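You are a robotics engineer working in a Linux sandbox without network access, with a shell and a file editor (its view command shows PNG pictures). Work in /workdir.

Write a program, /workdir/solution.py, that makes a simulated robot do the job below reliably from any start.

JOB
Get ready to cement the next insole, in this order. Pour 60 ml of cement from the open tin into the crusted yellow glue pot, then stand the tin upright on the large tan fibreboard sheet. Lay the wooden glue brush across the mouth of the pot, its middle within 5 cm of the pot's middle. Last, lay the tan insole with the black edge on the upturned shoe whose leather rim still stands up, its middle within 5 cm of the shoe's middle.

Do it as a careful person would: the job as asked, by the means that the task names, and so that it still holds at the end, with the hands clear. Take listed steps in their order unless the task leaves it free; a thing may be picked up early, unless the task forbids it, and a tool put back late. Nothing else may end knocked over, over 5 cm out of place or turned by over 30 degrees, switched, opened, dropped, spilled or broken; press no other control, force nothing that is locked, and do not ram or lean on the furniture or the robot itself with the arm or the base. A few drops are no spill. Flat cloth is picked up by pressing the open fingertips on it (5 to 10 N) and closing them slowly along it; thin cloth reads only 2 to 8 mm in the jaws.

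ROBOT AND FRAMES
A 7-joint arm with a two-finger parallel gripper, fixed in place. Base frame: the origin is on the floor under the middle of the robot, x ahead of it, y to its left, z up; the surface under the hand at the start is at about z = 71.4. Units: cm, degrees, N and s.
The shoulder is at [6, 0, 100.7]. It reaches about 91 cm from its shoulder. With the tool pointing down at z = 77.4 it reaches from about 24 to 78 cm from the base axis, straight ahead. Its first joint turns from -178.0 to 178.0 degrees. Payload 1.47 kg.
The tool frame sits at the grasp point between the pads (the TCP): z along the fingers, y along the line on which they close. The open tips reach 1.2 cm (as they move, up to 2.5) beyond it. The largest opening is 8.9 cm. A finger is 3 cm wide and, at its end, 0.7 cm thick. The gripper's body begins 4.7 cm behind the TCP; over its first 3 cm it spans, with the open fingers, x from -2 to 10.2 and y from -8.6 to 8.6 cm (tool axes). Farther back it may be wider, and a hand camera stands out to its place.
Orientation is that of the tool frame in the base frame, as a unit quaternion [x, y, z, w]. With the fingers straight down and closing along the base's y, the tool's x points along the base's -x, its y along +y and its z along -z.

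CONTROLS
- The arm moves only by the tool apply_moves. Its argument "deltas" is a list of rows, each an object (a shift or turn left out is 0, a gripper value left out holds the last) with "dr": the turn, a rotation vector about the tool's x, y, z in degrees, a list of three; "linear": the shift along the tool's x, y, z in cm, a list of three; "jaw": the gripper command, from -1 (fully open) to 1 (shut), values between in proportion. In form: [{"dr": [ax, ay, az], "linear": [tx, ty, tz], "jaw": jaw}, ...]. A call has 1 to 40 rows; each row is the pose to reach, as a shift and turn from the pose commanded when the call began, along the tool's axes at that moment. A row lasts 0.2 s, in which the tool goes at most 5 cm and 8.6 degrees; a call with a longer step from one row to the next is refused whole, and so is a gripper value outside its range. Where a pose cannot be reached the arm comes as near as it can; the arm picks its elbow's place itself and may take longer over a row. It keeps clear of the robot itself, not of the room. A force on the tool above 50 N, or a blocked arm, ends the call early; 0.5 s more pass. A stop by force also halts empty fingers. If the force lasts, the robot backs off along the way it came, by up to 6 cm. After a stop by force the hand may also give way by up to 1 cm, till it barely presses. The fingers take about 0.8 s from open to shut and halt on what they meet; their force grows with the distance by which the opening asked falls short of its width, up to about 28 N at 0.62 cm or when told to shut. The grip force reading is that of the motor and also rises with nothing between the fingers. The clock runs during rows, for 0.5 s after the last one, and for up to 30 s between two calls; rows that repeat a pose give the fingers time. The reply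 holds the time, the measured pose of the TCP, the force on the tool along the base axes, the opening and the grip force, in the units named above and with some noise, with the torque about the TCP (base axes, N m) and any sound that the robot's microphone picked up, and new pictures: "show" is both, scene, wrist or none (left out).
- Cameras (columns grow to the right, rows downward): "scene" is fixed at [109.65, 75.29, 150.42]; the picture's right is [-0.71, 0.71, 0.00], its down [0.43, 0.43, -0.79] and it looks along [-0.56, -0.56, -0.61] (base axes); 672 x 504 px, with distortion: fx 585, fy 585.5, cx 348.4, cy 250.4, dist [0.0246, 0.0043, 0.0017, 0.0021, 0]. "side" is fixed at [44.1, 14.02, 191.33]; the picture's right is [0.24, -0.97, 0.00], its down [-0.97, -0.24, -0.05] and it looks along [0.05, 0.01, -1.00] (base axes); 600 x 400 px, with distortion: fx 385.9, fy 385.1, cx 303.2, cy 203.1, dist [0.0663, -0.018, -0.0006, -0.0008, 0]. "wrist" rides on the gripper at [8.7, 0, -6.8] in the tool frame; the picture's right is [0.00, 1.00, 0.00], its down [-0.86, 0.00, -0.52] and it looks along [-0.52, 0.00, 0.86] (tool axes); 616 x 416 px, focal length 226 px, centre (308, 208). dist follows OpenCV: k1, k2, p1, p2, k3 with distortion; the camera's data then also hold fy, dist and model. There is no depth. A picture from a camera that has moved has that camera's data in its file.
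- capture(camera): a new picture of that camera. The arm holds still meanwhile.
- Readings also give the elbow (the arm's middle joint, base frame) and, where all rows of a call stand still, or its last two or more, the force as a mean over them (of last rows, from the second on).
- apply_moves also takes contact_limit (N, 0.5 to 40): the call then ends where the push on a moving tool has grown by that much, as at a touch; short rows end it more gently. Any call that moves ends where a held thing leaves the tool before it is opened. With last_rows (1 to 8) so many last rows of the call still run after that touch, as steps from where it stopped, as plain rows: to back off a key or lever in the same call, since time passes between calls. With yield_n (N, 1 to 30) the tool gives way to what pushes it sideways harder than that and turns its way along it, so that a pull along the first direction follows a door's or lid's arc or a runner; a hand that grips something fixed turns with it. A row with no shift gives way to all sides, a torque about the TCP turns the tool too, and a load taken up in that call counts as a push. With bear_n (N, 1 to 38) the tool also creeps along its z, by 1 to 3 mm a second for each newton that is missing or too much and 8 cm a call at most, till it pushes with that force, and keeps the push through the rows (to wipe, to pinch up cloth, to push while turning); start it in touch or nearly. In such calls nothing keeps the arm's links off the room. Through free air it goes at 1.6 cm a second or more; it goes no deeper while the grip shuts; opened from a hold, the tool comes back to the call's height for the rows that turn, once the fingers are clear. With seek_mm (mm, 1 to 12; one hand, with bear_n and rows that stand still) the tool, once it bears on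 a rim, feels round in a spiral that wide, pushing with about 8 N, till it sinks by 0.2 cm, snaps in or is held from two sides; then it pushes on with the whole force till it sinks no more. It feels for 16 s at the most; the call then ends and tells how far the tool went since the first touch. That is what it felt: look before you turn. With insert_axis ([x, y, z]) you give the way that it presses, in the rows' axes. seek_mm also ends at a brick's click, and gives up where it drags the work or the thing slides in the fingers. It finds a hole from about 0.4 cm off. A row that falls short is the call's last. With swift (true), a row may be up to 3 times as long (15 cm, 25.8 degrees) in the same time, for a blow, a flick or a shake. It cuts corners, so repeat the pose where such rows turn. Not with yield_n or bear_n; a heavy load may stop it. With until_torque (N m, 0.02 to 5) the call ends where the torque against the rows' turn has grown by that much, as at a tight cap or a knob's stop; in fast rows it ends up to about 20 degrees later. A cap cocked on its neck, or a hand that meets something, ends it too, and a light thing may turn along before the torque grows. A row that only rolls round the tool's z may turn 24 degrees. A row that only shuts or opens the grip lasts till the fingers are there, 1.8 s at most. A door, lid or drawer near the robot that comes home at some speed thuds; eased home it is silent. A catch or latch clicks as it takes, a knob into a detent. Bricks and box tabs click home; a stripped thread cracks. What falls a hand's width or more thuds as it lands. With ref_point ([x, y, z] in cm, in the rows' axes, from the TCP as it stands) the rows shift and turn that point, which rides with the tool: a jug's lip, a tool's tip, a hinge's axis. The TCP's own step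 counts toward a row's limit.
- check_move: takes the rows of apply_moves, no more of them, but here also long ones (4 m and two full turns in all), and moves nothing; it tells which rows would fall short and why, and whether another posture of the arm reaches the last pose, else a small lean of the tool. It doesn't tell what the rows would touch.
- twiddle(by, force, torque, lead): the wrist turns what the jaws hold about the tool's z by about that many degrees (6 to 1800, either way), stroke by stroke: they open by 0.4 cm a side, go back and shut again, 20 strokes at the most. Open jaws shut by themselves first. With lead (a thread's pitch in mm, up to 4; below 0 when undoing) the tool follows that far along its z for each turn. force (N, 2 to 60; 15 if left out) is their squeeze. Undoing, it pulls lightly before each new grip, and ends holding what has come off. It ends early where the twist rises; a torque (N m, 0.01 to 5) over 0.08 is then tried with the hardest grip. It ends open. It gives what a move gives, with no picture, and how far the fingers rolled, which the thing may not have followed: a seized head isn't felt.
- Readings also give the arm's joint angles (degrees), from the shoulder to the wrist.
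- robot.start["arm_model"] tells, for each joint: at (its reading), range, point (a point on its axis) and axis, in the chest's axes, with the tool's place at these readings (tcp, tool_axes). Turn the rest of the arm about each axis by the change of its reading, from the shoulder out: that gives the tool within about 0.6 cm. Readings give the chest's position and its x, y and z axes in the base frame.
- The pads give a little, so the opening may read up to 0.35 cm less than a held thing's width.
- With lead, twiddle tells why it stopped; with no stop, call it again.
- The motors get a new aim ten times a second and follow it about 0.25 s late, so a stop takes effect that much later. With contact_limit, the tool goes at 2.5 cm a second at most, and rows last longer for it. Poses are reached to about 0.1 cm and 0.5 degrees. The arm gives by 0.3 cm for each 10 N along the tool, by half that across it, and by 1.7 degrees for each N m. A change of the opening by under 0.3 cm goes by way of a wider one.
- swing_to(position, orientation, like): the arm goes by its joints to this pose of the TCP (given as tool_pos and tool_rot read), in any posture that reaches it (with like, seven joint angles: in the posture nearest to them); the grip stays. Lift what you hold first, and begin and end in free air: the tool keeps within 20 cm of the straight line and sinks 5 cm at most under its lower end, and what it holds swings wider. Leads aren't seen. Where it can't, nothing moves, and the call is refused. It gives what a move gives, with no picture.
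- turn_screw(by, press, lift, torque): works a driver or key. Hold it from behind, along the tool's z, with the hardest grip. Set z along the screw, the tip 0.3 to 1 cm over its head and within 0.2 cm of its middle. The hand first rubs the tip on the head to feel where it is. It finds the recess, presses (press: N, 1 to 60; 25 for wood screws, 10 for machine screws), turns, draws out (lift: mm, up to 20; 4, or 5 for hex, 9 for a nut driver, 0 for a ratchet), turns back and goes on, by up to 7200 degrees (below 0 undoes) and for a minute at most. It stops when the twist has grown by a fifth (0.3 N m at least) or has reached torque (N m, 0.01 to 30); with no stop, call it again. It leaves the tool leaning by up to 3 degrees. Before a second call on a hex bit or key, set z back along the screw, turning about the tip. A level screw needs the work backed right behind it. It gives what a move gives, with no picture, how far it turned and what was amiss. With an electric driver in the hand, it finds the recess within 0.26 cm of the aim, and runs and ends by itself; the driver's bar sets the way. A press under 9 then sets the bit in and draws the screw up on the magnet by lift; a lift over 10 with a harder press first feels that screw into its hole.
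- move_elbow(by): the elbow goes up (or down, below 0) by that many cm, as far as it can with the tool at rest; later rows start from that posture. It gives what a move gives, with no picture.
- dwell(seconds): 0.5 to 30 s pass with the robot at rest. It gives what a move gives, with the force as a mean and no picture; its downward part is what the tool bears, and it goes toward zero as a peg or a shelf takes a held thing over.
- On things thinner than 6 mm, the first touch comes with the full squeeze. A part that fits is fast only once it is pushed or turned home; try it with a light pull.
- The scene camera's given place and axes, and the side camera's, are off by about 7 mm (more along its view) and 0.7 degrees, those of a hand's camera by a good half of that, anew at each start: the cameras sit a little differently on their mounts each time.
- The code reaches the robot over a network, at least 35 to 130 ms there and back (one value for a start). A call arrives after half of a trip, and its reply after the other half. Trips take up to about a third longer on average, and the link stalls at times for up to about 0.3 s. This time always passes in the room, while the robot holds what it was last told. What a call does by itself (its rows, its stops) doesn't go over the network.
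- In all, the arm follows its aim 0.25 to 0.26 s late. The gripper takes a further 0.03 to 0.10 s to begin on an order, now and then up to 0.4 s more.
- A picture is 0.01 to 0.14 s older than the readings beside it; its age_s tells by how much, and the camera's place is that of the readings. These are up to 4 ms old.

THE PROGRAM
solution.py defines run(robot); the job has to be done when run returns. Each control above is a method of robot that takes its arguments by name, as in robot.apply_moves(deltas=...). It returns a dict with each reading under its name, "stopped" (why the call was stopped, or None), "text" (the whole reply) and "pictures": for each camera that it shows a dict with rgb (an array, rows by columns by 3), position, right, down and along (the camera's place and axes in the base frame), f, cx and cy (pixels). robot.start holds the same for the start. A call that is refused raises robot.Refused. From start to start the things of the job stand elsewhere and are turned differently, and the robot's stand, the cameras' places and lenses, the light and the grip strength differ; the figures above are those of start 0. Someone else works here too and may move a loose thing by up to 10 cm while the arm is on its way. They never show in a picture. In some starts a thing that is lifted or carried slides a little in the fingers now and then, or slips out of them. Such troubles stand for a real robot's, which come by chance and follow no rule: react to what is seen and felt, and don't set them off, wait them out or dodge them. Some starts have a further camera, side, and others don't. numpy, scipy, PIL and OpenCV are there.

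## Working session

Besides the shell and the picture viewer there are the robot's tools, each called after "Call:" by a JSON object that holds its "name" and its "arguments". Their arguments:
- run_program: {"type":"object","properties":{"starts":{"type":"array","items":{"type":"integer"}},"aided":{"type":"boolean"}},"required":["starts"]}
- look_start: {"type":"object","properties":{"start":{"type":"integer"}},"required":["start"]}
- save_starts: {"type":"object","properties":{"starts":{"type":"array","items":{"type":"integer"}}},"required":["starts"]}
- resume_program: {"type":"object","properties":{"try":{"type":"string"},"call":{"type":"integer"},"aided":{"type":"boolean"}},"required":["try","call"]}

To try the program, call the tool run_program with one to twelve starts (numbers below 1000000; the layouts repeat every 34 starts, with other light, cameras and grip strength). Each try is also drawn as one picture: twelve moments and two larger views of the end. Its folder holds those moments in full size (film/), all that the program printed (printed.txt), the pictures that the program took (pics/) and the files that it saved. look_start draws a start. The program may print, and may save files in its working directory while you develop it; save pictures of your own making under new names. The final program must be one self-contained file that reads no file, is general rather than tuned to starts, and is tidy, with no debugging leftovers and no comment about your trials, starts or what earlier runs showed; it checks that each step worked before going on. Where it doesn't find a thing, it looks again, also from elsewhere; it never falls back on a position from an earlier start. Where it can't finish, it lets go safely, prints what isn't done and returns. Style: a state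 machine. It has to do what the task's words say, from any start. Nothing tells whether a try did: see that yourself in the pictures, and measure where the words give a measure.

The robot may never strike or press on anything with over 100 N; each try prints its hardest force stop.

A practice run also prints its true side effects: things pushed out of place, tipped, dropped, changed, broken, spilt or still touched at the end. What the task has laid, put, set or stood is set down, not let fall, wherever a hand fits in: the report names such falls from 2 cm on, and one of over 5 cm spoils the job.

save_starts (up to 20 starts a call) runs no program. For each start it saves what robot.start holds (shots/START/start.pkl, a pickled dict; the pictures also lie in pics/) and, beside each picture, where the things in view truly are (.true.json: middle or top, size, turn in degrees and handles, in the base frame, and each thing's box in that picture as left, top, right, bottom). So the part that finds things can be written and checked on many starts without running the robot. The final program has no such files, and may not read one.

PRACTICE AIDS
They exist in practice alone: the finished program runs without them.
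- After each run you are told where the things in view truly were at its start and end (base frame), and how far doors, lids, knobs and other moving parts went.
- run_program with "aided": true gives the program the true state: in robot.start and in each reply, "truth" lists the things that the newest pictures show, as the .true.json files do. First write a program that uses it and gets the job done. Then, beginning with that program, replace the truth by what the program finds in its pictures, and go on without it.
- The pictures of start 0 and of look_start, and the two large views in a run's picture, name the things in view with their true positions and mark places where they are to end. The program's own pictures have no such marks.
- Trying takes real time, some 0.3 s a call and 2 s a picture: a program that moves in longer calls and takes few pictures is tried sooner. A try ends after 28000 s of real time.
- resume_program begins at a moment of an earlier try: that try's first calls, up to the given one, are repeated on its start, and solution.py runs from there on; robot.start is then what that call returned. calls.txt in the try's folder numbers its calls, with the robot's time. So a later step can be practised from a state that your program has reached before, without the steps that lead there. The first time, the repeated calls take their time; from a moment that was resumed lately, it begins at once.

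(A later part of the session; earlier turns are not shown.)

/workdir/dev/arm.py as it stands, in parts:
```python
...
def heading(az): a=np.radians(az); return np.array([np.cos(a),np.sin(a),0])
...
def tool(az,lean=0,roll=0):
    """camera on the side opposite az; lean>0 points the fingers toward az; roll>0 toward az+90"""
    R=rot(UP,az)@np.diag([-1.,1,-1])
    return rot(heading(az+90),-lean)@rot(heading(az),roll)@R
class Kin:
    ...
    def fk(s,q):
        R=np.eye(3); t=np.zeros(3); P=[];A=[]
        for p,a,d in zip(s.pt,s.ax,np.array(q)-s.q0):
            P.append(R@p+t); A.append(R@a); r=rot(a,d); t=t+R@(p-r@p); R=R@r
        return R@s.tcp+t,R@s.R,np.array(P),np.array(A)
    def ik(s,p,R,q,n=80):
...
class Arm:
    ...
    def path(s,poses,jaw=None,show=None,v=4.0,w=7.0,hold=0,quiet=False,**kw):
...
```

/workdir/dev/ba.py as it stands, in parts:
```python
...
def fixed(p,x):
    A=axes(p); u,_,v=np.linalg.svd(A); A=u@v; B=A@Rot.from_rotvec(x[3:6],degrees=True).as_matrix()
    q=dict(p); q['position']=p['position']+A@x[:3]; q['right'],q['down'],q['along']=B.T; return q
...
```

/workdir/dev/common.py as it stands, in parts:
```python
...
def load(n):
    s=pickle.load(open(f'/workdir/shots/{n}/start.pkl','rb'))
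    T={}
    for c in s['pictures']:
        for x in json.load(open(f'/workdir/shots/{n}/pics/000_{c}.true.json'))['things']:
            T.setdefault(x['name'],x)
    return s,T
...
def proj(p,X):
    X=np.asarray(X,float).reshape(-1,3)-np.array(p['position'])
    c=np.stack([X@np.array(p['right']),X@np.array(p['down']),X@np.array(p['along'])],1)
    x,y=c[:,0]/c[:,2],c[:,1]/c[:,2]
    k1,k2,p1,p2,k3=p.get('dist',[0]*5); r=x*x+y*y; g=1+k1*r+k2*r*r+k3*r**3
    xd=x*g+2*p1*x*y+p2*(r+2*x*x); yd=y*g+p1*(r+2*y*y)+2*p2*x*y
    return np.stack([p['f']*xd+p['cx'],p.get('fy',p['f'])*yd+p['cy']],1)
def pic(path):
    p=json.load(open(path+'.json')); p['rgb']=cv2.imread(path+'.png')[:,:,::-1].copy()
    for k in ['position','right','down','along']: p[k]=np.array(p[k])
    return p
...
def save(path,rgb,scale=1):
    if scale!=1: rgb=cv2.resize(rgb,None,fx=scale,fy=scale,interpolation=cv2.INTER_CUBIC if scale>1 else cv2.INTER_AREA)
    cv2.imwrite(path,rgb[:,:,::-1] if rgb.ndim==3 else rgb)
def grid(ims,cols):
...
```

Call:
{"name": "run_program", "arguments": {"starts": [0], "aided": true}}

```text
start 0: the program ran to its end; ended at 730 s after 99 calls; force stops 4, the hardest at 62 N; side effects: lighter was pushed out of place; red lace was pushed out of place; glue pot was pushed out of place; picture: runs/007_start0/film.png
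truly, at the start (base frame, cm): cement tin middle [45.3, -17.8, 77.5], turned 23.0 degrees; yellow glue pot middle [47.5, 38.3, 75.3], turned -120.0 degrees; tan fibreboard sheet middle [49.5, 55.6, 72.1], turned -90.0 degrees; glue brush middle [40.9, 4.4, 72.4], turned -90.0 degrees; leather-backed tan insole middle [56.6, 10.0, 75.3], turned -75.0 degrees; cemented black shoe middle [80.0, -7.0, 78.4], turned 90.0 degrees; curved fibreboard strip middle [45.3, 10.4, 72.2], turned -90.0 degrees; lighter button middle [47.4, 23.1, 72.6], slid to -0.0 (shut 0.0, open 0.4); bent red copper wire middle [50.4, 19.5, 72.3], turned -89.0 degrees; blue lighter middle [46.8, 26.5, 72.5], turned -70.0 degrees; red wire end middle [43.5, 31.1, 72.1], turned -90.0 degrees; plain tan insole middle [57.9, 10.6, 74.3], turned -102.0 degrees; black 28 cm right-foot rubber sole middle [60.5, 15.2, 74.6], turned -36.0 degrees; packet of tacks middle [53.8, 7.0, 72.3], turned -62.0 degrees; wide fibreboard strip middle [55.3, 11.7, 72.1], turned -90.0 degrees; fibreboard sliver middle [51.7, -0.1, 72.1], turned -90.0 degrees
truly, at the end (base frame, cm): cement tin middle [49.7, 43.4, 77.6], turned 50.0 degrees; yellow glue pot middle [43.2, 30.5, 75.3], turned -113.0 degrees; tan fibreboard sheet middle [49.5, 55.6, 72.1], turned -90.0 degrees; glue brush middle [40.9, 4.4, 72.4], turned -90.0 degrees; leather-backed tan insole middle [56.6, 10.0, 75.3], turned -75.0 degrees; cemented black shoe middle [80.0, -7.0, 78.4], turned 90.0 degrees; clear plastic bag middle [49.4, 28.8, 73.7]; taupe leather offcut middle [63.0, 37.6, 72.2], turned -90.0 degrees; black leather quarter middle [65.7, 50.5, 72.1], turned -90.0 degrees; black shoe upper middle [67.8, 52.0, 75.6], turned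 -52.0 degrees; pink foam offcut middle [66.6, 37.7, 72.1], turned -90.0 degrees; blue lighter middle [45.8, 21.3, 72.5], turned -30.0 degrees; cream foam sock liner middle [62.1, 61.8, 72.2], turned -43.0 degrees; black leather vamp middle [66.0, 28.0, 72.1], turned -90.0 degrees; grey leather offcut middle [71.4, 41.1, 72.1], turned -90.0 degrees; lighter button middle [48.4, 19.1, 72.6], slid to -0.0 (shut 0.0, open 0.4)
truly, parts that move: lighter button slides from 0 (shut) to 4 (open) mm: -0 at the start, -0 to -0 on the way, -0 at the end; cemented shoe right toe margin turns from 0 (shut) to 72 (open) degrees: 72 at the start, 72 to 72 on the way, 72 at the end; lasting pincers handle turns from 0 (shut) to 32 (open) degrees: 3.9 at the start, 3.9 to 3.9 on the way, 3.9 at the end; cemented shoe right waist margin turns from 0 (shut) to 72 (open) degrees: 72 at the start, 72 to 72 on the way, 72 at the end; cemented shoe right side margin turns from 0 (shut) to 72 (open) degrees: 72 at the start, 72 to 72 on the way, 72 at the end; cemented shoe right quarter margin turns from 0 (shut) to 72 (open) degrees: 72 at the start, 72 to 72 on the way, 72 at the end; cemented shoe left waist margin turns from 0 (shut) to 72 (open) degrees: 72 at the start, 72 to 72 on the way, 72 at the end; cemented shoe left side margin turns from 0 (shut) to 72 (open) degrees: 72 at the start, 72 to 72 on the way, 72 at the end
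.11 -0.05 -0.08] [-102.7, -17.4, 139.0, 129.6, 122.5, 38.7, 44.9]
86 ([50.3, 44.9, 85.7], 73, 111.0, 'open', 5.8, 26.4) [0.   0.08 0.08] [-103.1, -17.5, 138.6, 130.6, 125.2, 41.3, 42.0]
88 ([50.2, 44.9, 85.9], 75, 114.0, 'open', 5.8, 26.5) [0.12 0.06 0.02] [-103.5, -17.7, 138.3, 131.6, 127.4, 44.1, 39.7]
90 ([50.1, 44.9, 86.1], 77, 118.0, 'open', 5.8, 26.5) [0.01 0.04 0.02] [-105.8, -17.5, 140.1, 132.4, 129.2, 46.1, 37.1]
go [48.6 41.1 88.9] err [-0.14 -0.23 -0.23] [ 0.9 -0.1 -1.2] [-94.6, -21.3, 134.8, 119.3, 62.6, 28.9, 107.2] open 5.8 26.2 None
([50.1, 44.7, 83.7], 43, 86.0, 'open', 5.8, 26.2)
w1 -3.88 -1.29
go [49.2 42.5 93.2] err [-1.79 -3.26 -3.82] [-0.   2.9 -6.3] [-94.3, -36.9, 125.0, 94.6, 33.8, 68.7, 140.1] open 5.8 26.6 stopped in row 10: the arm was blocked (hand on something outside); the commanded pose is now the measured one
go [44. 50. 93.] err [  2.97 -10.09  -3.53] [  17.6   18.7 -141.5] [-96.6, -40.6, 125.4, 88.1, 34.3, 76.1, 147.3] open 5.8 26.7 stopped in row 4: the force on the tool passed its limit at 51 N (the readings are from after the stop); the commanded pose is now the measured one
go [49.5 55.  86. ] err [ -1.69 -13.6    3.26] [ 2.7 -3.8 -9.2] [-93.7, -41.6, 122.8, 90.0, 38.3, 70.9, 154.9] open 5.8 26.9 stopped in row 3: the force on the tool passed its limit at 62 N (the readings are from after the stop); the commanded pose is now the measured one
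go [49.5 55.  82. ] err [ -1.61 -13.89   7.2 ] [-0.4  0.2  0.6] [-94.0, -41.8, 122.8, 89.8, 38.1, 71.4, 154.2] open 5.8 26.5 stopped in row 1: the force on the tool changed by as much as was asked; the commanded pose now lies on the row's line, as far along as the tool got
([48.3, 41.9, 82.7], 10, 62.0, 'open', 5.8, 26.5)
go [47.9 41.1 89.2] err [-0.21  0.03 -0.15] [ 0.1  0.6 -0.4] [-94.0, -41.8, 122.9, 89.9, 38.3, 71.6, 154.4] open 8.8 0.0 None
go [47.9 41.1 97.2] err [-0.46 -0.01 -0.44] [ 0.5  1.1 -0.6] [-93.6, -38.3, 118.6, 82.7, 35.8, 81.8, 156.9] open 8.63 0.0 None
go [48.  53.5 93.2] err [-0.13 -9.65  3.26] [-19.2 -25.7 129.9] [-93.6, -75.2, 74.9, 75.3, 87.8, 114.2, 175.6] open 8.89 0.1 None
go [48. 54. 93.] err [ -0.21 -10.05   3.49] [-19.7 -27.3 136.8] [-93.7, -75.0, 75.1, 75.1, 87.9, 114.3, 175.5] open 8.89 0.0 None
go [43. 38. 88.] err [4.8  5.96 8.49] [-17.9 -23.3 150.9] [-93.7, -75.0, 75.1, 75.0, 87.9, 114.4, 175.6] open 8.89 0.0 None
{'name': 'yellow glue pot', 'centre': [43.2, 30.5, 75.3], 'size': [12.1, 7.8, 6.6], 'yaw': -113.0, 'tilt': 0, 'foot_top_z': [72.0, 78.6]}
```

```bash
cd /workdir; cut -c1-200 $(ls -d runs/* | tail -1)/printed.txt | head -22
```

```text
swing [ 0.04  0.03 -0.04] [4.7, -26.3, 3.1, 128.4, 1.2, 78.0, 7.3] None
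[0.08 0.05 0.02] [ 0.69 -0.88  2.83] ([45.3, -17.8, 77.5], 0, 23.0, 'open', 5.82, 27.9)
go [42. 28. 93.] err [-0.05 -0.11 -0.02] [-0.1  0.1 -0. ] [-62.6, 2.1, 101.0, 123.7, -2.5, 56.7, 151.9] open 5.8 26.7 None
go [48.9 41.8 91.9] err [-0.47 -1.47 -0.  ] [ 1.1 -3.1 -7.1] [-83.2, -25.8, 120.1, 111.4, 38.5, 43.1, 135.8] open 5.8 26.2 stopped in row 11: the force on the tool passed its limit at 54 N (the readin
go [48.6 41.1 88.9] err [-0.13 -0.71  2.77] [-11.9   3.1  -6.9] [-83.4, -25.6, 120.6, 112.0, 39.3, 42.1, 134.7] open 5.8 25.9 stopped in row 2: the force on the tool passed its limit at 50 N (the read
([50.2, 42.9, 85.9], 32, 80.0, 'open', 5.8, 25.9)
w0 -2.59
60 ([50.3, 45.0, 83.2], 48, 90.0, 'open', 5.8, 26.8) [-0.05 -0.07  0.01] [-96.3, -21.6, 136.6, 120.4, 74.0, 27.8, 95.1]
62 ([50.3, 45.1, 83.4], 50, 91.0, 'open', 5.8, 26.8) [-0.03 -0.02 -0.08] [-97.2, -21.0, 137.5, 121.0, 78.3, 27.4, 90.8]
64 ([50.2, 45.1, 83.6], 52, 91.0, 'open', 5.8, 26.5) [ 0.09 -0.04 -0.03] [-97.8, -20.3, 138.4, 121.9, 83.7, 26.7, 85.6]
66 ([50.3, 45.1, 83.8], 54, 92.0, 'open', 5.8, 26.3) [-0.03  0.06 -0.09] [-98.3, -19.8, 138.9, 122.5, 88.3, 26.5, 81.0]
68 ([50.3, 45.1, 84.0], 56, 93.0, 'open', 5.8, 26.0) [-0.04 -0.03 -0.06] [-100.6, -19.0, 141.2, 123.1, 92.5, 26.1, 76.2]
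70 ([50.3, 45.2, 84.2], 58, 95.0, 'open', 5.8, 26.6) [-0.06  0.02  0.06] [-100.9, -18.6, 141.3, 123.7, 97.3, 26.6, 71.4]
72 ([50.3, 45.1, 84.4], 60, 96.0, 'open', 5.8, 26.4) [-0.04 -0.05  0.02] [-101.4, -18.4, 141.2, 124.3, 101.9, 27.9, 66.7]
74 ([50.3, 45.2, 84.6], 62, 97.0, 'open', 5.8, 26.2) [-0.17 -0.02  0.  ] [-101.6, -18.1, 141.0, 125.0, 105.8, 28.9, 62.5]
76 ([50.3, 45.1, 84.8], 64, 99.0, 'open', 5.8, 26.3) [-0.09  0.   -0.07] [-101.8, -17.7, 140.6, 125.9, 109.7, 30.4, 58.4]
78 ([50.3, 45.1, 84.9], 66, 101.0, 'open', 5.8, 25.7) [ 0.05 -0.01 -0.02] [-102.0, -17.6, 140.2, 126.8, 113.3, 32.3, 54.6]
80 ([50.3, 45.1, 85.2], 68, 103.0, 'open', 5.8, 26.7) [ 0.01 -0.01 -0.1 ] [-102.4, -17.6, 139.8, 127.6, 116.5, 34.6, 51.2]
82 ([50.2, 45.0, 85.4], 69, 105.0, 'open', 5.8, 26.5) [-0.13 -0.1  -0.04] [-102.5, -17.3, 139.4, 128.6, 119.6, 36.4, 47.9]
84 ([50.2, 45.0, 85.5], 71, 108.0, 'open', 5.8, 26.5) [-0.11 -0.05 -0.08] [-102.7, -17.4, 139.0, 129.6, 122.5, 38.7, 44.9]
86 ([50.3, 44.9, 85.7], 73, 111.0, 'open', 5.8, 26.4) [0.   0.08 0.08] [-103.1, -17.5, 138.6, 130.6, 125.2, 41.3, 42.0]
88 ([50.2, 44.9, 85.9], 75, 114.0, 'open', 5.8, 26.5) [0.12 0.06 0.02] [-103.5, -17.7, 138.3, 131.6, 127.4, 44.1, 39.7]
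```

View /workdir/runs/007_start0/film.png

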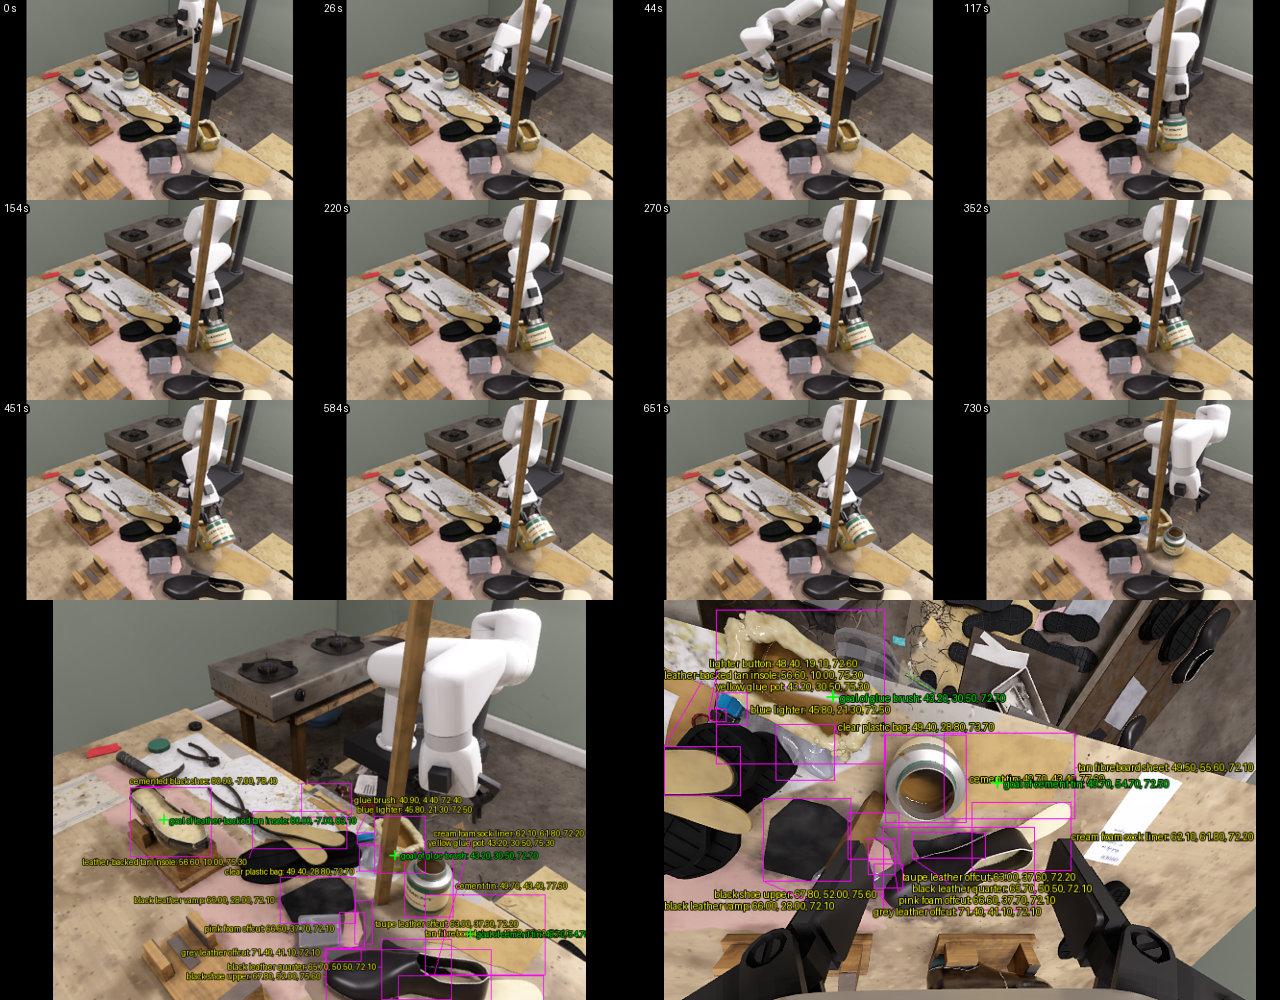

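```bash
cd /workdir; ls runs/007_start0/film runs/007_start0/pics | tr '\n' ' '; python3 - <<'E'
import sys; sys.path.insert(0,'dev')
from common import *
from arm import *
np.set_printoptions(precision=1,suppress=True,linewidth=150)
s,T=load(0); K=Kin(s)
for q in [[-62.6, 2.1, 101.0, 123.7, -2.5, 56.7, 151.9],[-83.2, -25.8, 120.1, 111.4, 38.5, 43.1, 135.8],[-94.3, -36.9, 125.0, 94.6, 33.8, 68.7, 140.1]]:
    x,R,P,A=K.fk(q); print(x,'elbow',P[3],'wrist',P[4],'flange',P[6],'j6 axis',A[5])
E
```

```text
runs/007_start0/film: 00_0s.png 01_26s.png 02_44s.png 03_117s.png 04_154s.png 05_220s.png 06_270s.png 07_352s.png 08_451s.png 09_584s.png 10_651s.png 11_730s.png  runs/007_start0/pics: 000_scene.json 000_scene.png 000_side.json 000_side.png 000_wrist.json 000_wrist.png 003_wrist.json 003_wrist.png 005_wrist.json 005_wrist.png 006_wrist.json 006_wrist.png 008_wrist.json 008_wrist.png 009_wrist.json 009_wrist.png 011_wrist.json 011_wrist.png 012_wrist.json 012_wrist.png 014_wrist.json 014_wrist.png 015_wrist.json 015_wrist.png 021_wrist.json 021_wrist.png 028_scene.json 028_scene.png 028_wrist.json 028_wrist.png 033_wrist.json 033_wrist.png 040_wrist.json 040_wrist.png 046_wrist.json 046_wrist.png 052_wrist.json 052_wrist.png 058_wrist.json 058_wrist.png 064_wrist.json 064_wrist.png 069_wrist.json 069_wrist.png 075_wrist.json 075_wrist.png 080_wrist.json 080_wrist.png 085_wrist.json 085_wrist.png 090_wrist.json 090_wrist.png 095_wrist.json 095_wrist.png 100_wrist.json 100_wrist.png 105_wrist.json 105_wrist.png 110_wrist.json 110_wrist.png 115_wrist.json 115_wrist.png 120_scene.json 120_scene.png 120_wrist.json 120_wrist.png 121_scene.json 121_scene.png 121_wrist.json 121_wrist.png 128_wrist.json 128_wrist.png 130_scene.json 130_scene.png 130_wrist.json 130_wrist.png 132_wrist.json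 132_wrist.png 133_wrist.json 133_wrist.png [42.  27.9 93. ] elbow [ 10.6   2.3 130. ] wrist [ 36.1  23.1 117.7] flange [ 41.9  27.9 108. ] j6 axis [-0.6  0.8 -0. ]
[48.5 40.3 91.9] elbow [  8.7  15.6 125.9] wrist [ 37.   32.4 113.6] flange [ 45.8  36.7 106.2] j6 axis [-0.3  0.9  0.2]
[47.4 39.2 89.3] elbow [ 11.8  19.6 122.3] wrist [ 41.6  36.4 114.3] flange [ 48.2  39.2 104.3] j6 axis [-0.4  0.9  0. ]
```

```bash
cd /workdir; python3 - <<'E'
import sys; sys.path.insert(0,'dev')
from common import *
ims=[]
for n in [5,6,8,24]:
    s,T=load(n); p=s['pictures']['scene']; off=np.r_[np.array(T['yellow glue pot']['centre'][:2])-[47.5,38.3],0]
    im=p['rgb'].copy()
    for z in range(72,150,5):
        cv2.circle(im,tuple(proj(p,np.array([56.5,36.8,z])+off)[0].round().astype(int)),2,(255,0,0),-1)
    ims.append(im)
save('out/a.png',grid(ims,2))
E
```

```text
(no output)
```

View /workdir/out/a.png

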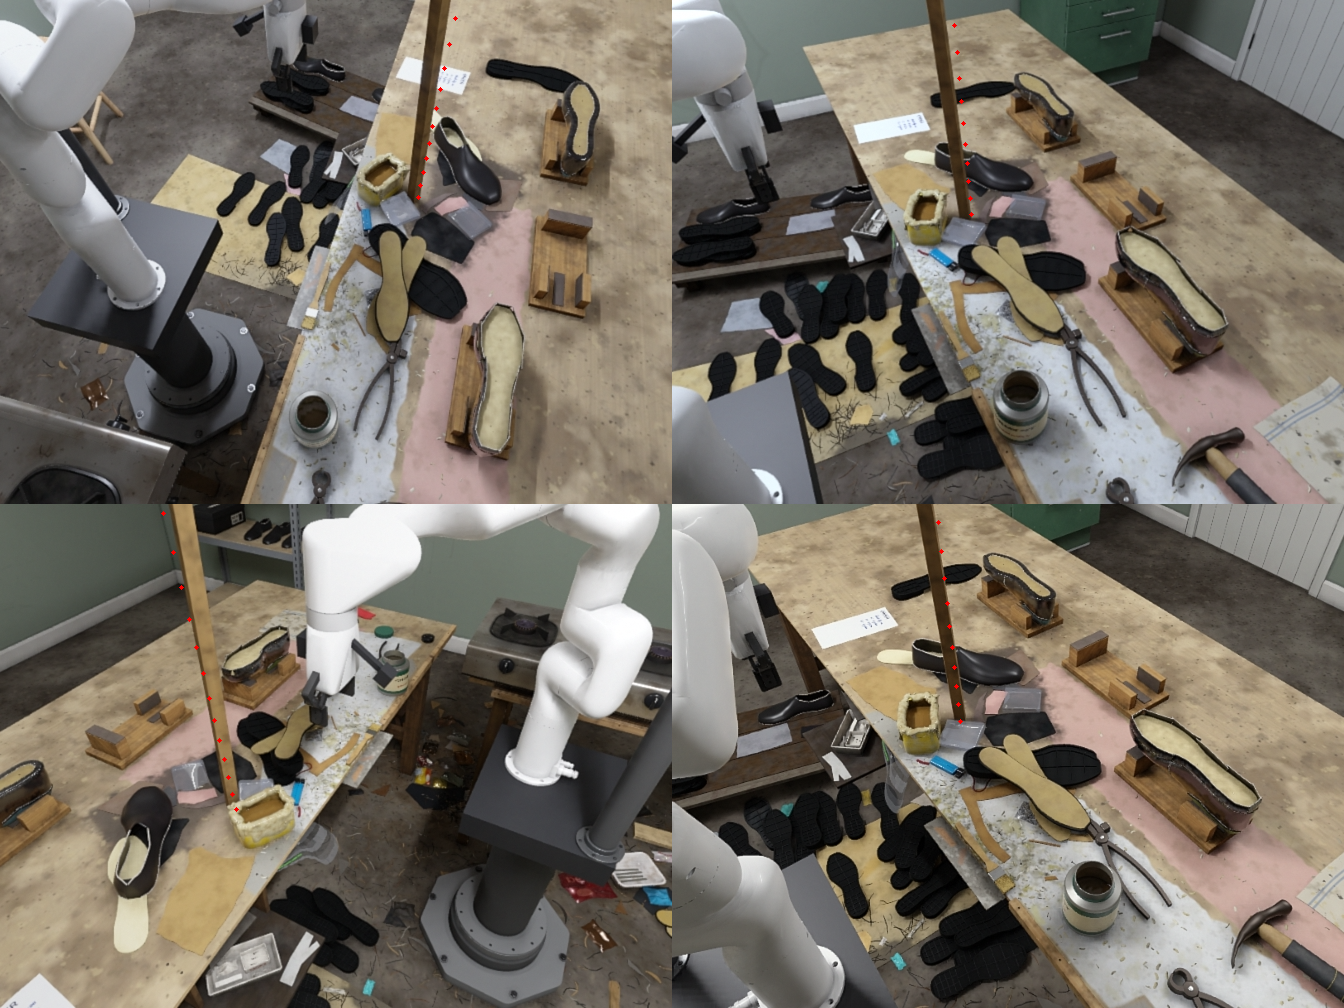

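```bash
cd /workdir; cat >> dev/common.py <<'E'
def ortho(p,x0,x1,y0,y1,z,res):
    xs=np.arange(x0,x1,res); ys=np.arange(y0,y1,res)
    X,Y=np.meshgrid(xs,ys,indexing='ij')
    Z=z(X,Y) if callable(z) else np.full_like(X,z)
    uv=proj(p,np.stack([X,Y,Z],-1)).reshape(len(xs),len(ys),2).astype(np.float32)
    return cv2.remap(p['rgb'],uv[...,0],uv[...,1],cv2.INTER_CUBIC)
def ticks(im,x0,y0,res,step=2):
    im=im.copy()
    for i in range(0,im.shape[0],int(round(step/res))):
        for j in range(0,im.shape[1],int(round(step/res))): cv2.circle(im,(j,i),1,(0,120,255),-1)
        cv2.putText(im,'%g'%round(x0+i*res,1),(0,i+4),0,0.35,(255,0,0),1)
    for j in range(0,im.shape[1],int(round(step/res))): cv2.putText(im,'%g'%round(y0+j*res,1),(j-8,im.shape[0]-3),0,0.35,(255,0,0),1)
    return im
E
python3 - <<'E'
import sys; sys.path.insert(0,'dev')
from ba import *
x=np.load('dev/cal0.npy')
P={n:fixed(pic(f'runs/007_start0/pics/{n}_wrist'),x) for n in ['003','005','006','008','009','011','012','014','015']}
for n,p in P.items(): print(n,p['position'].round(1))
zi=lambda X,Y: 75.65+0.108*((X-56.6)*np.cos(np.radians(105))+(Y-10)*np.sin(np.radians(105)))
ims=[ticks(ortho(P[n],48,66,-6,28,zi,0.04),48,-6,0.04) for n in ['003','005']]
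ims+=[ticks(ortho(P[n],72,90,-24,10,82.2,0.04),72,-24,0.04) for n in ['008','009']]
ims+=[ticks(ortho(P['012'],37,47,-8,26,72.7,0.04),37,-8,0.04), ticks(ortho(P['015'],39,55,22,56,78.2,0.04),39,22,0.04)]
save('out/a.png',grid(ims,2))
E
```

```text
003 [ 58.8   9.8 101.8]
005 [55.3 -4.6 95.8]
006 [60.5 22.2 98.5]
008 [ 76.8  -7.1 102.8]
009 [ 76.  -16.4  99.5]
011 [75.7  2.4 98.5]
012 [41.9  3.9 94.7]
014 [ 47.4  29.9 103.9]
015 [46.7 40.8 97.5]
```

View /workdir/out/a.png

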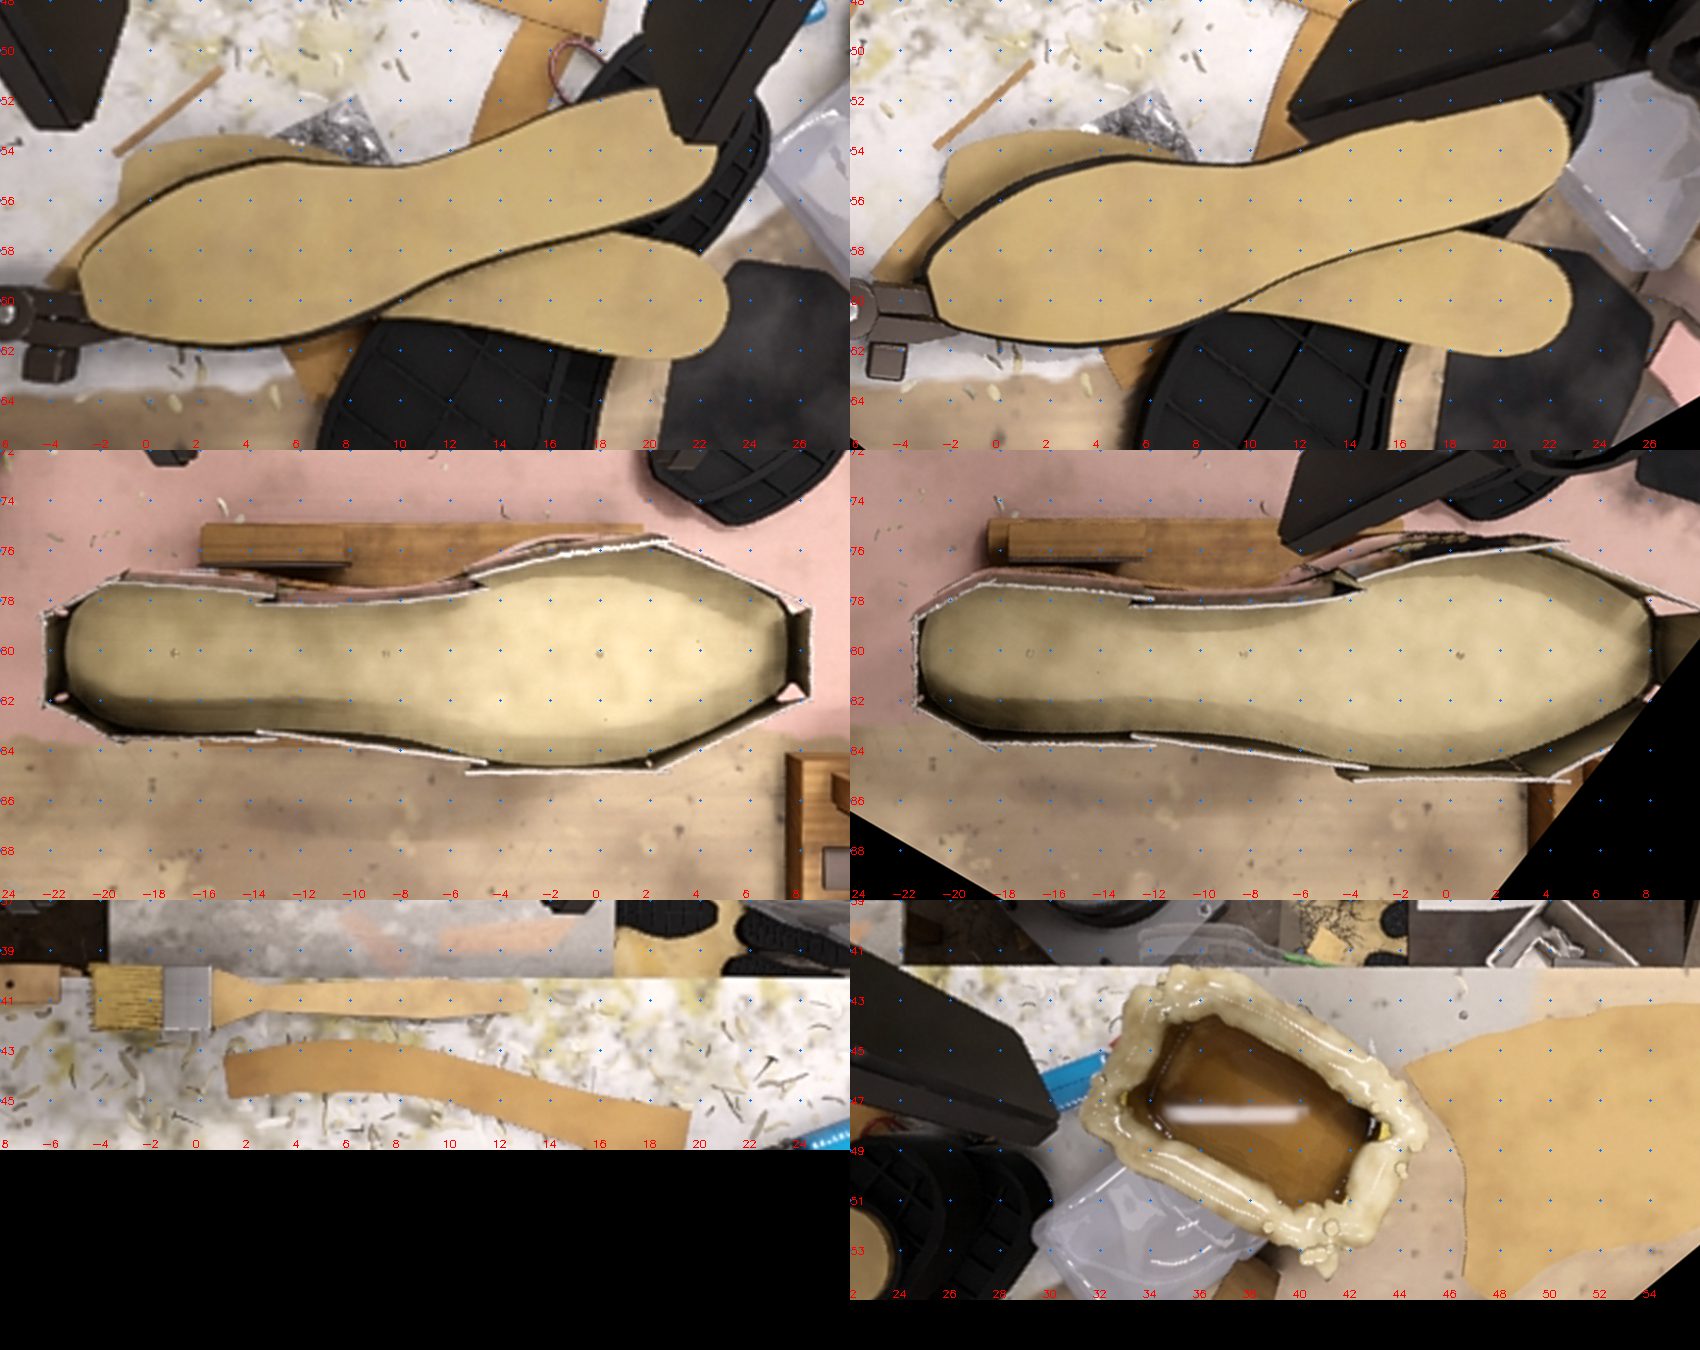

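```bash
cd /workdir; cat > dev/post0.py <<'E'
import sys; sys.path.insert(0,'dev')
from ba import *
np.set_printoptions(precision=3,suppress=True,linewidth=150)
x=np.load('dev/cal0.npy')
ps=[fixed(pic(f),x) for f in ['runs/003_start0/pics/000_wrist','runs/003_start0/pics/017_wrist','runs/003_start0/pics/018_wrist','runs/003_start0/pics/008_wrist','runs/007_start0/pics/014_wrist','runs/007_start0/pics/015_wrist']]
obs=[]
for n in list(range(38))+[43,46]:
    s,T=load(n); p=dict(s['pictures']['scene']); q=T['yellow glue pot']; th=np.radians(q['yaw']+120)
    R=Rot.from_rotvec([0,0,-th]).as_matrix()
    p['position']=R@(p['position']-np.r_[q['centre'][:2],0])+[47.5,38.3,0]
    for k in ['right','down','along']: p[k]=R@p[k]
    ps.append(p)
ims=[]
par=np.array([56.4,37.0,-0.065,0,1.1,1.3,0])
def corners(par,z):
    a=np.radians(par[6]); u=np.array([np.cos(a),np.sin(a),0]); v=np.array([-np.sin(a),np.cos(a),0])
    c=np.stack([par[0]+par[2]*(z-72),par[1]+par[3]*(z-72),z],1)
    return [c+i*par[4]*u+j*par[5]*v for i in(-1,1) for j in(-1,1)]
z=np.arange(76,135,1.5)
G=[]
for p in ps:
    f=cv2.GaussianBlur(p['rgb'].astype(np.float32),(0,0),1.0)
    G.append(np.sqrt((cv2.Sobel(f,-1,1,0)**2+cv2.Sobel(f,-1,0,1)**2).sum(2)))
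from scipy.ndimage import map_coordinates
def score(par,ids):
    tot=0
    for i in ids:
        p=ps[i]; C=corners(par,z); d=C[0][0]-p['position']; side=np.array([-d[1],d[0],0])
        o=[((c[0]-p['position'])@side)/((c[0]-p['position'])[:2]@d[:2]) for c in C]
        for c in (C[np.argmin(o)],C[np.argmax(o)]):
            c=c[(c-p['position'])@p['along']>3]; uv=proj(p,c); tot+=np.sqrt(map_coordinates(G[i],uv.T[::-1],order=1,cval=20)).sum()
    return -tot
from scipy.optimize import minimize
best=[]
for yaw in [0,20,45,-20]:
  par[6]=yaw
  sc=np.array([.5,.5,.01,.01,.2,.2,10])
  r=minimize(lambda u:score(par+u*sc,range(len(ps))),np.zeros(7),method='Nelder-Mead',options=dict(initial_simplex=np.vstack([np.zeros(7),np.eye(7)]),maxfev=400))
  print(par+r.x*sc,r.fun); best.append((r.fun,par+r.x*sc))
par=min(best,key=lambda b:b[0])[1]
for i in [0,1,6,11]:
    im=ps[i]['rgb'].copy()
    for c in corners(par,np.arange(72,140,3.)):
        for uv in proj(ps[i],c): cv2.circle(im,tuple(uv.round().astype(int)),1,(0,255,255),-1)
    ims.append(im)
save('out/a.png',grid(ims,2))
E
python3 dev/post0.py
```

```text
[55.906 36.868 -0.044 -0.005  1.057  1.2   -3.621] -31458.09765625
[56.251 37.057 -0.049 -0.007  0.861  1.571 30.968] -31744.384765625
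[56.417 37.111 -0.049 -0.007  1.026  1.398 46.144] -32095.828125
[ 55.892  36.901  -0.044  -0.006   0.785   1.386 -16.724] -31409.857421875
```

View /workdir/out/a.png

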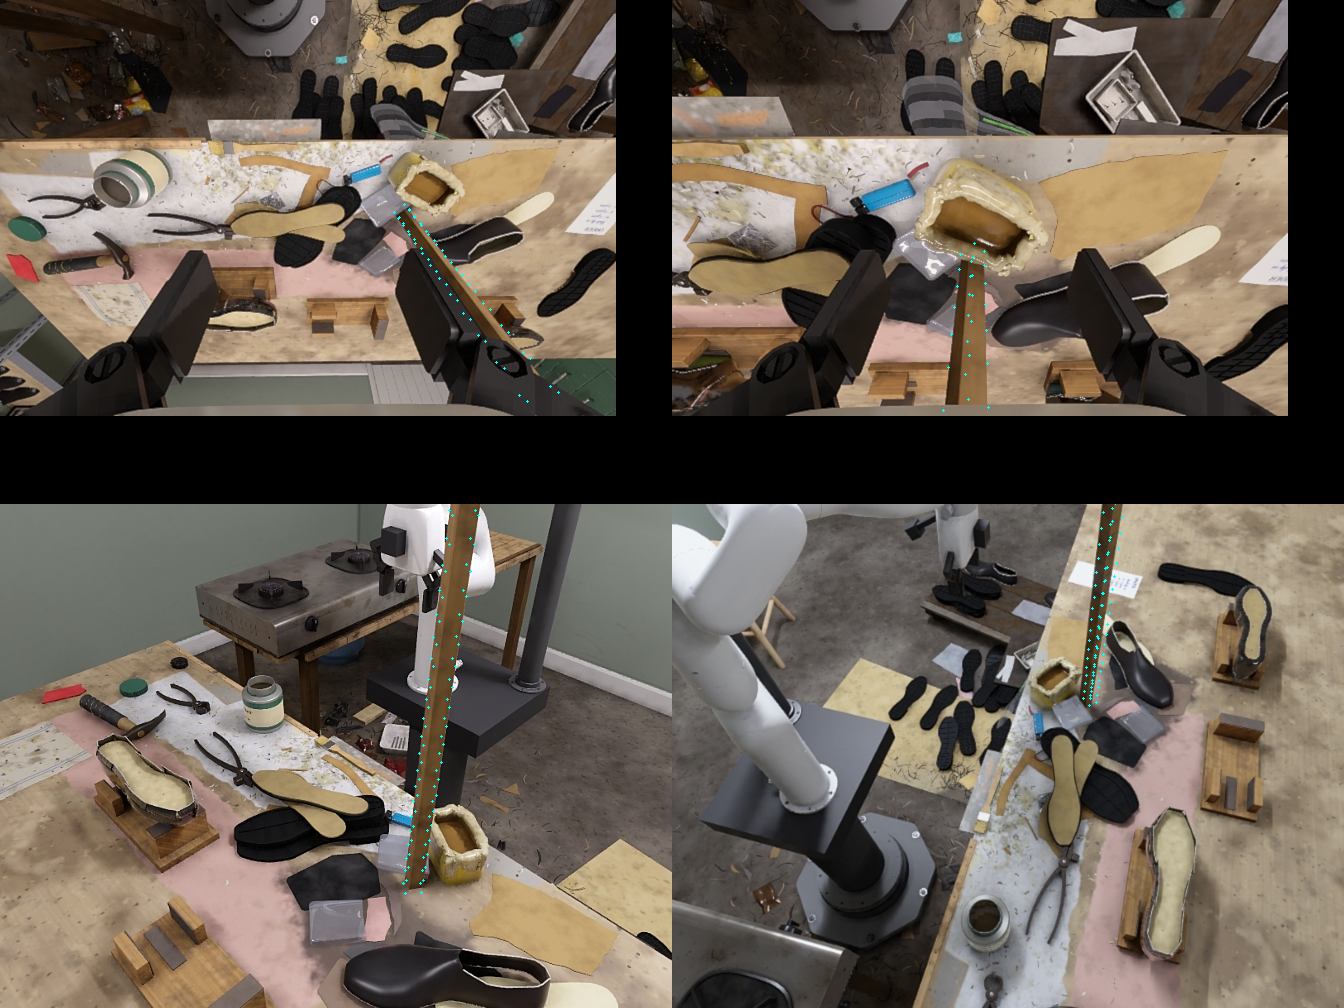

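```bash
cd /workdir; cat > dev/clear.py <<'E'
def hand_boxes(w):
    return np.array([[-1.5,1.5,-w/2-1.5,w/2+1.5,-3,2.5],[-2,2,-max(w/2+4.2,5.8),max(w/2+4.2,5.8),-9,-3],[-3.8,3.8,-5.4,5.4,-16,-6.5],[-6,0,-2.5,2.5,-13,-8],[0,10.5,-2.6,2.6,-13,-4.7]])
def segdist(X,a,b):
    t=np.clip((X-a)@(b-a)/((b-a)@(b-a)),0,1); return np.linalg.norm(X-a-t[:,None]*(b-a),axis=1).min()
def clearance(post,p,R,w,P=None,A=None,tin=None):
    X=(post-p)@R; B=hand_boxes(w)
    d=np.maximum(np.maximum(B[:,None,0::2]-X,X-B[:,None,1::2]),0)
    out=list(np.linalg.norm(d,axis=2).min(1))+[segdist(X,np.array([0,0,-16.]),np.array([0,0,-26.]))-5]
    if P is not None: out+=[segdist(post,p-24.7*R[:,2],P[4])-5.5,segdist(post,P[4],P[3])-8]
    if tin is not None: out.append(segdist(X,tin+[0,0,3],tin+[0,0,9])-4.6)
    return np.array(out)-1.6
E
python3 - <<'E'
import sys; sys.path.insert(0,'dev')
from common import *
from arm import *
exec(open('dev/clear.py').read())
np.set_printoptions(precision=1,suppress=True,linewidth=170)
for n in [0,3]:
  s,T=load(n); K=Kin(s); pot=np.array(T['yellow glue pot']['centre']); off=np.r_[pot[:2]-[47.5,38.3],0]
  z=np.arange(72,150.); post=np.stack([56.4-.05*(z-72),37.1-.007*(z-72),z],1)+off
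  for haz in [60,75]:
    q=[40,10,0,100,0,70,-110]; h=heading(haz)
    mouth=np.array([0,-2.75,0.75]); lip=mouth+[0,-3,0]
    for t,zl in [(0,91),(20,90),(40,88),(55,85.5),(70,83.5),(80,82.5),(90,82)]:
        R=tool(haz-90,0,t); p=np.r_[pot[:2],zl]+1.2*h-R@lip
        q,e=K.ik(p,R,q,200); x,_,P,A=K.fk(q)
        print(n,haz,t,q,round(e,1),P[4],clearance(post,p,R,0.8,P,A,mouth))
E
```

```text
0 60 0 [  43.4   34.3    1.7   77.5   -1.    68.2 -104.9] 0.0 [ 45.6  38.9 116.4] [ 4.7  3.6  1.5  0.7  5.7  1.6  0.5 -0.8  1.6]
0 60 20 [  38.7   19.6    4.9  105.2    7.    36.4 -111.9] 0.0 [ 40.7  32.2 113.5] [ 4.4  3.6  1.5 -0.6  5.4  0.4  0.7  4.8  1.8]
0 60 40 [  21.7   15.    25.3  123.    39.7    6.  -144.2] 0.0 [ 35.1  29.1 108.3] [ 4.3  3.5  1.6 -0.2  5.6  3.7  7.5 11.3  1.9]
0 60 55 [ -22.5   48.7   79.5  130.6   44.4  -29.6 -175. ] 0.0 [ 32.6  27.6 104.3] [ 4.3  3.6  2.   2.5  5.9  7.2 12.9 14.4  1.9]
0 60 70 [ -29.5   75.9   79.8  139.4   13.1  -45.8 -175. ] 0.0 [30.5 23.9 97. ] [ 4.5  3.9  4.1  5.5  6.8 10.4 17.4 18.3  1.9]
0 60 80 [ -33.2   89.3   74.2  141.4   -7.7  -48.4 -175. ] 0.0 [29.5 22.2 91.9] [ 4.5  4.7  6.   7.3  7.7 12.1 19.6 20.2  1.8]
0 60 90 [ -38.   102.5   68.3  140.5  -28.1  -45.7 -175. ] 0.0 [28.8 21.1 87.1] [ 4.5  6.   7.9  8.9  8.8 13.4 21.1 21.5  1.7]
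0 75 0 [  43.5   32.8    3.5   80.    -2.1   67.3 -117.7] 0.0 [ 44.1  39.4 116.4] [6.1 4.  2.  2.6 6.7 2.9 2.1 0.8 2.6]
0 75 20 [  35.3   19.7    8.9  104.5   11.7   39.5 -129.8] 0.0 [ 40.8  32.2 113.9] [ 5.3  4.   1.9 -0.2  5.8  0.5  0.2  4.6  3. ]
0 75 40 [  19.5   15.1   25.1  119.4   50.    18.7 -167.1] 0.0 [ 37.2  28.6 110.1] [ 4.9  4.   1.9 -0.1  5.9  2.7  6.1  9.5  3.2]
0 75 55 [ 103.3   35.9  -73.4  124.7  112.9   56.9 -175. ] 10.5 [ 37.1  26.1 107.5] [ 4.9  4.   2.2  1.   6.2  5.8 11.3 11.   3.2]
0 75 70 [ 110.8  104.7  -87.6  137.7  173.2  103.7 -175. ] 0.0 [34.8 20.  97. ] [ 4.9  4.2  3.1  3.7  6.5  8.8 15.6 16.9  3.1]
0 75 80 [ 110.9   98.5  -78.8  140.   175.   104.  -175. ] 6.0 [33.9 18.2 93.1] [ 5.   4.4  4.6  5.4  7.1 10.5 17.8 18.9  2.9]
0 75 90 [ 109.1   90.6  -70.5  142.2  175.   107.  -175. ] 12.3 [32.6 16.5 89.8] [ 5.   5.1  6.3  7.   7.9 11.7 19.3 21.1  2.7]
3 60 0 [  47.4   73.5   -0.3   10.2    0.3   92.9 -102.7] 2.2 [ 48.5  46.2 115.5] [4.7 3.6 1.5 0.7 5.7 1.6 0.4 1.1 1.6]
3 60 20 [  46.5  102.3    2.5   -3.     3.1  126.5 -102.2] 40.5 [49.2 45.3 91.5] [ 4.4  3.6  1.5 -0.6  5.4  0.4  0.7  1.8  1.8]
3 60 40 [ 46.9 113.5   7.7  -3.    8.8 146.8 -99.8] 59.0 [47.1 43.1 79.5] [ 4.3  3.5  1.6 -0.2  5.6  3.7  7.2  4.8  1.9]
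3 60 55 [ 48.6 118.   14.9  -3.   15.5 151.9 -98.6] 65.7 [45.  42.5 74.7] [4.3 3.6 2.  2.5 5.9 7.2 9.8 7.3 1.9]
3 60 70 [  54.1  118.    26.7   -3.    21.7  153.3 -103.6] 69.2 [41.3 45.4 74.5] [ 4.5  3.9  4.1  5.5  6.8 10.4 12.9 10.4  1.9]
3 60 80 [  63.4  118.    46.2   -3.    30.6  154.9 -113.1] 74.0 [34.3 49.7 73.7] [ 4.5  4.7  6.   7.3  7.7 12.1 17.3 17.5  1.8]
3 60 90 [-26.1  91.5  77.4 108.4 149.5  25.6  27.3] 0.0 [46.2 23.9 91.2] [ 4.5  6.   7.9  8.9  8.8 13.4 19.9 17.4  1.7]
3 75 0 [  48.7   73.2   -0.3   10.4    0.3   93.6 -116.3] 1.8 [ 47.4  47.2 115.6] [6.1 4.  2.  2.6 6.7 2.9 2.  2.2 2.6]
3 75 20 [  47.2  103.1    5.2   -3.     5.9  126.9 -115.6] 40.5 [48.7 45.5 90.5] [ 5.3  4.   1.9 -0.2  5.8  0.5  0.2  2.2  3. ]
3 75 40 [  47.8  113.8   15.    -3.    16.3  144.8 -111.4] 56.9 [46.7 43.3 79.1] [ 4.9  4.   1.9 -0.1  5.9  2.7  6.1  5.2  3.2]
3 75 55 [  51.5  118.    26.5   -3.    25.6  148.1 -110.9] 62.4 [43.3 43.8 74.5] [ 4.9  4.   2.2  1.   6.2  5.8 10.   8.6  3.2]
3 75 70 [  60.1  118.    44.4   -3.    33.3  149.7 -118.2] 66.5 [37.1 48.  73.8] [ 4.9  4.2  3.1  3.7  6.5  8.8 13.4 14.6  3.1]
3 75 80 [  70.8  118.    66.6   -3.    42.8  150.8 -125.5] 71.4 [28.3 52.1 72.6] [ 5.   4.4  4.6  5.4  7.1 10.5 16.3 23.8  2.9]
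3 75 90 [-22.9 109.4  91.6  91.2 146.1  -7.6  14.6] 0.0 [53.3 23.  89.7] [ 5.   5.1  6.3  7.   7.9 11.7 17.9 15.4  2.7]
```

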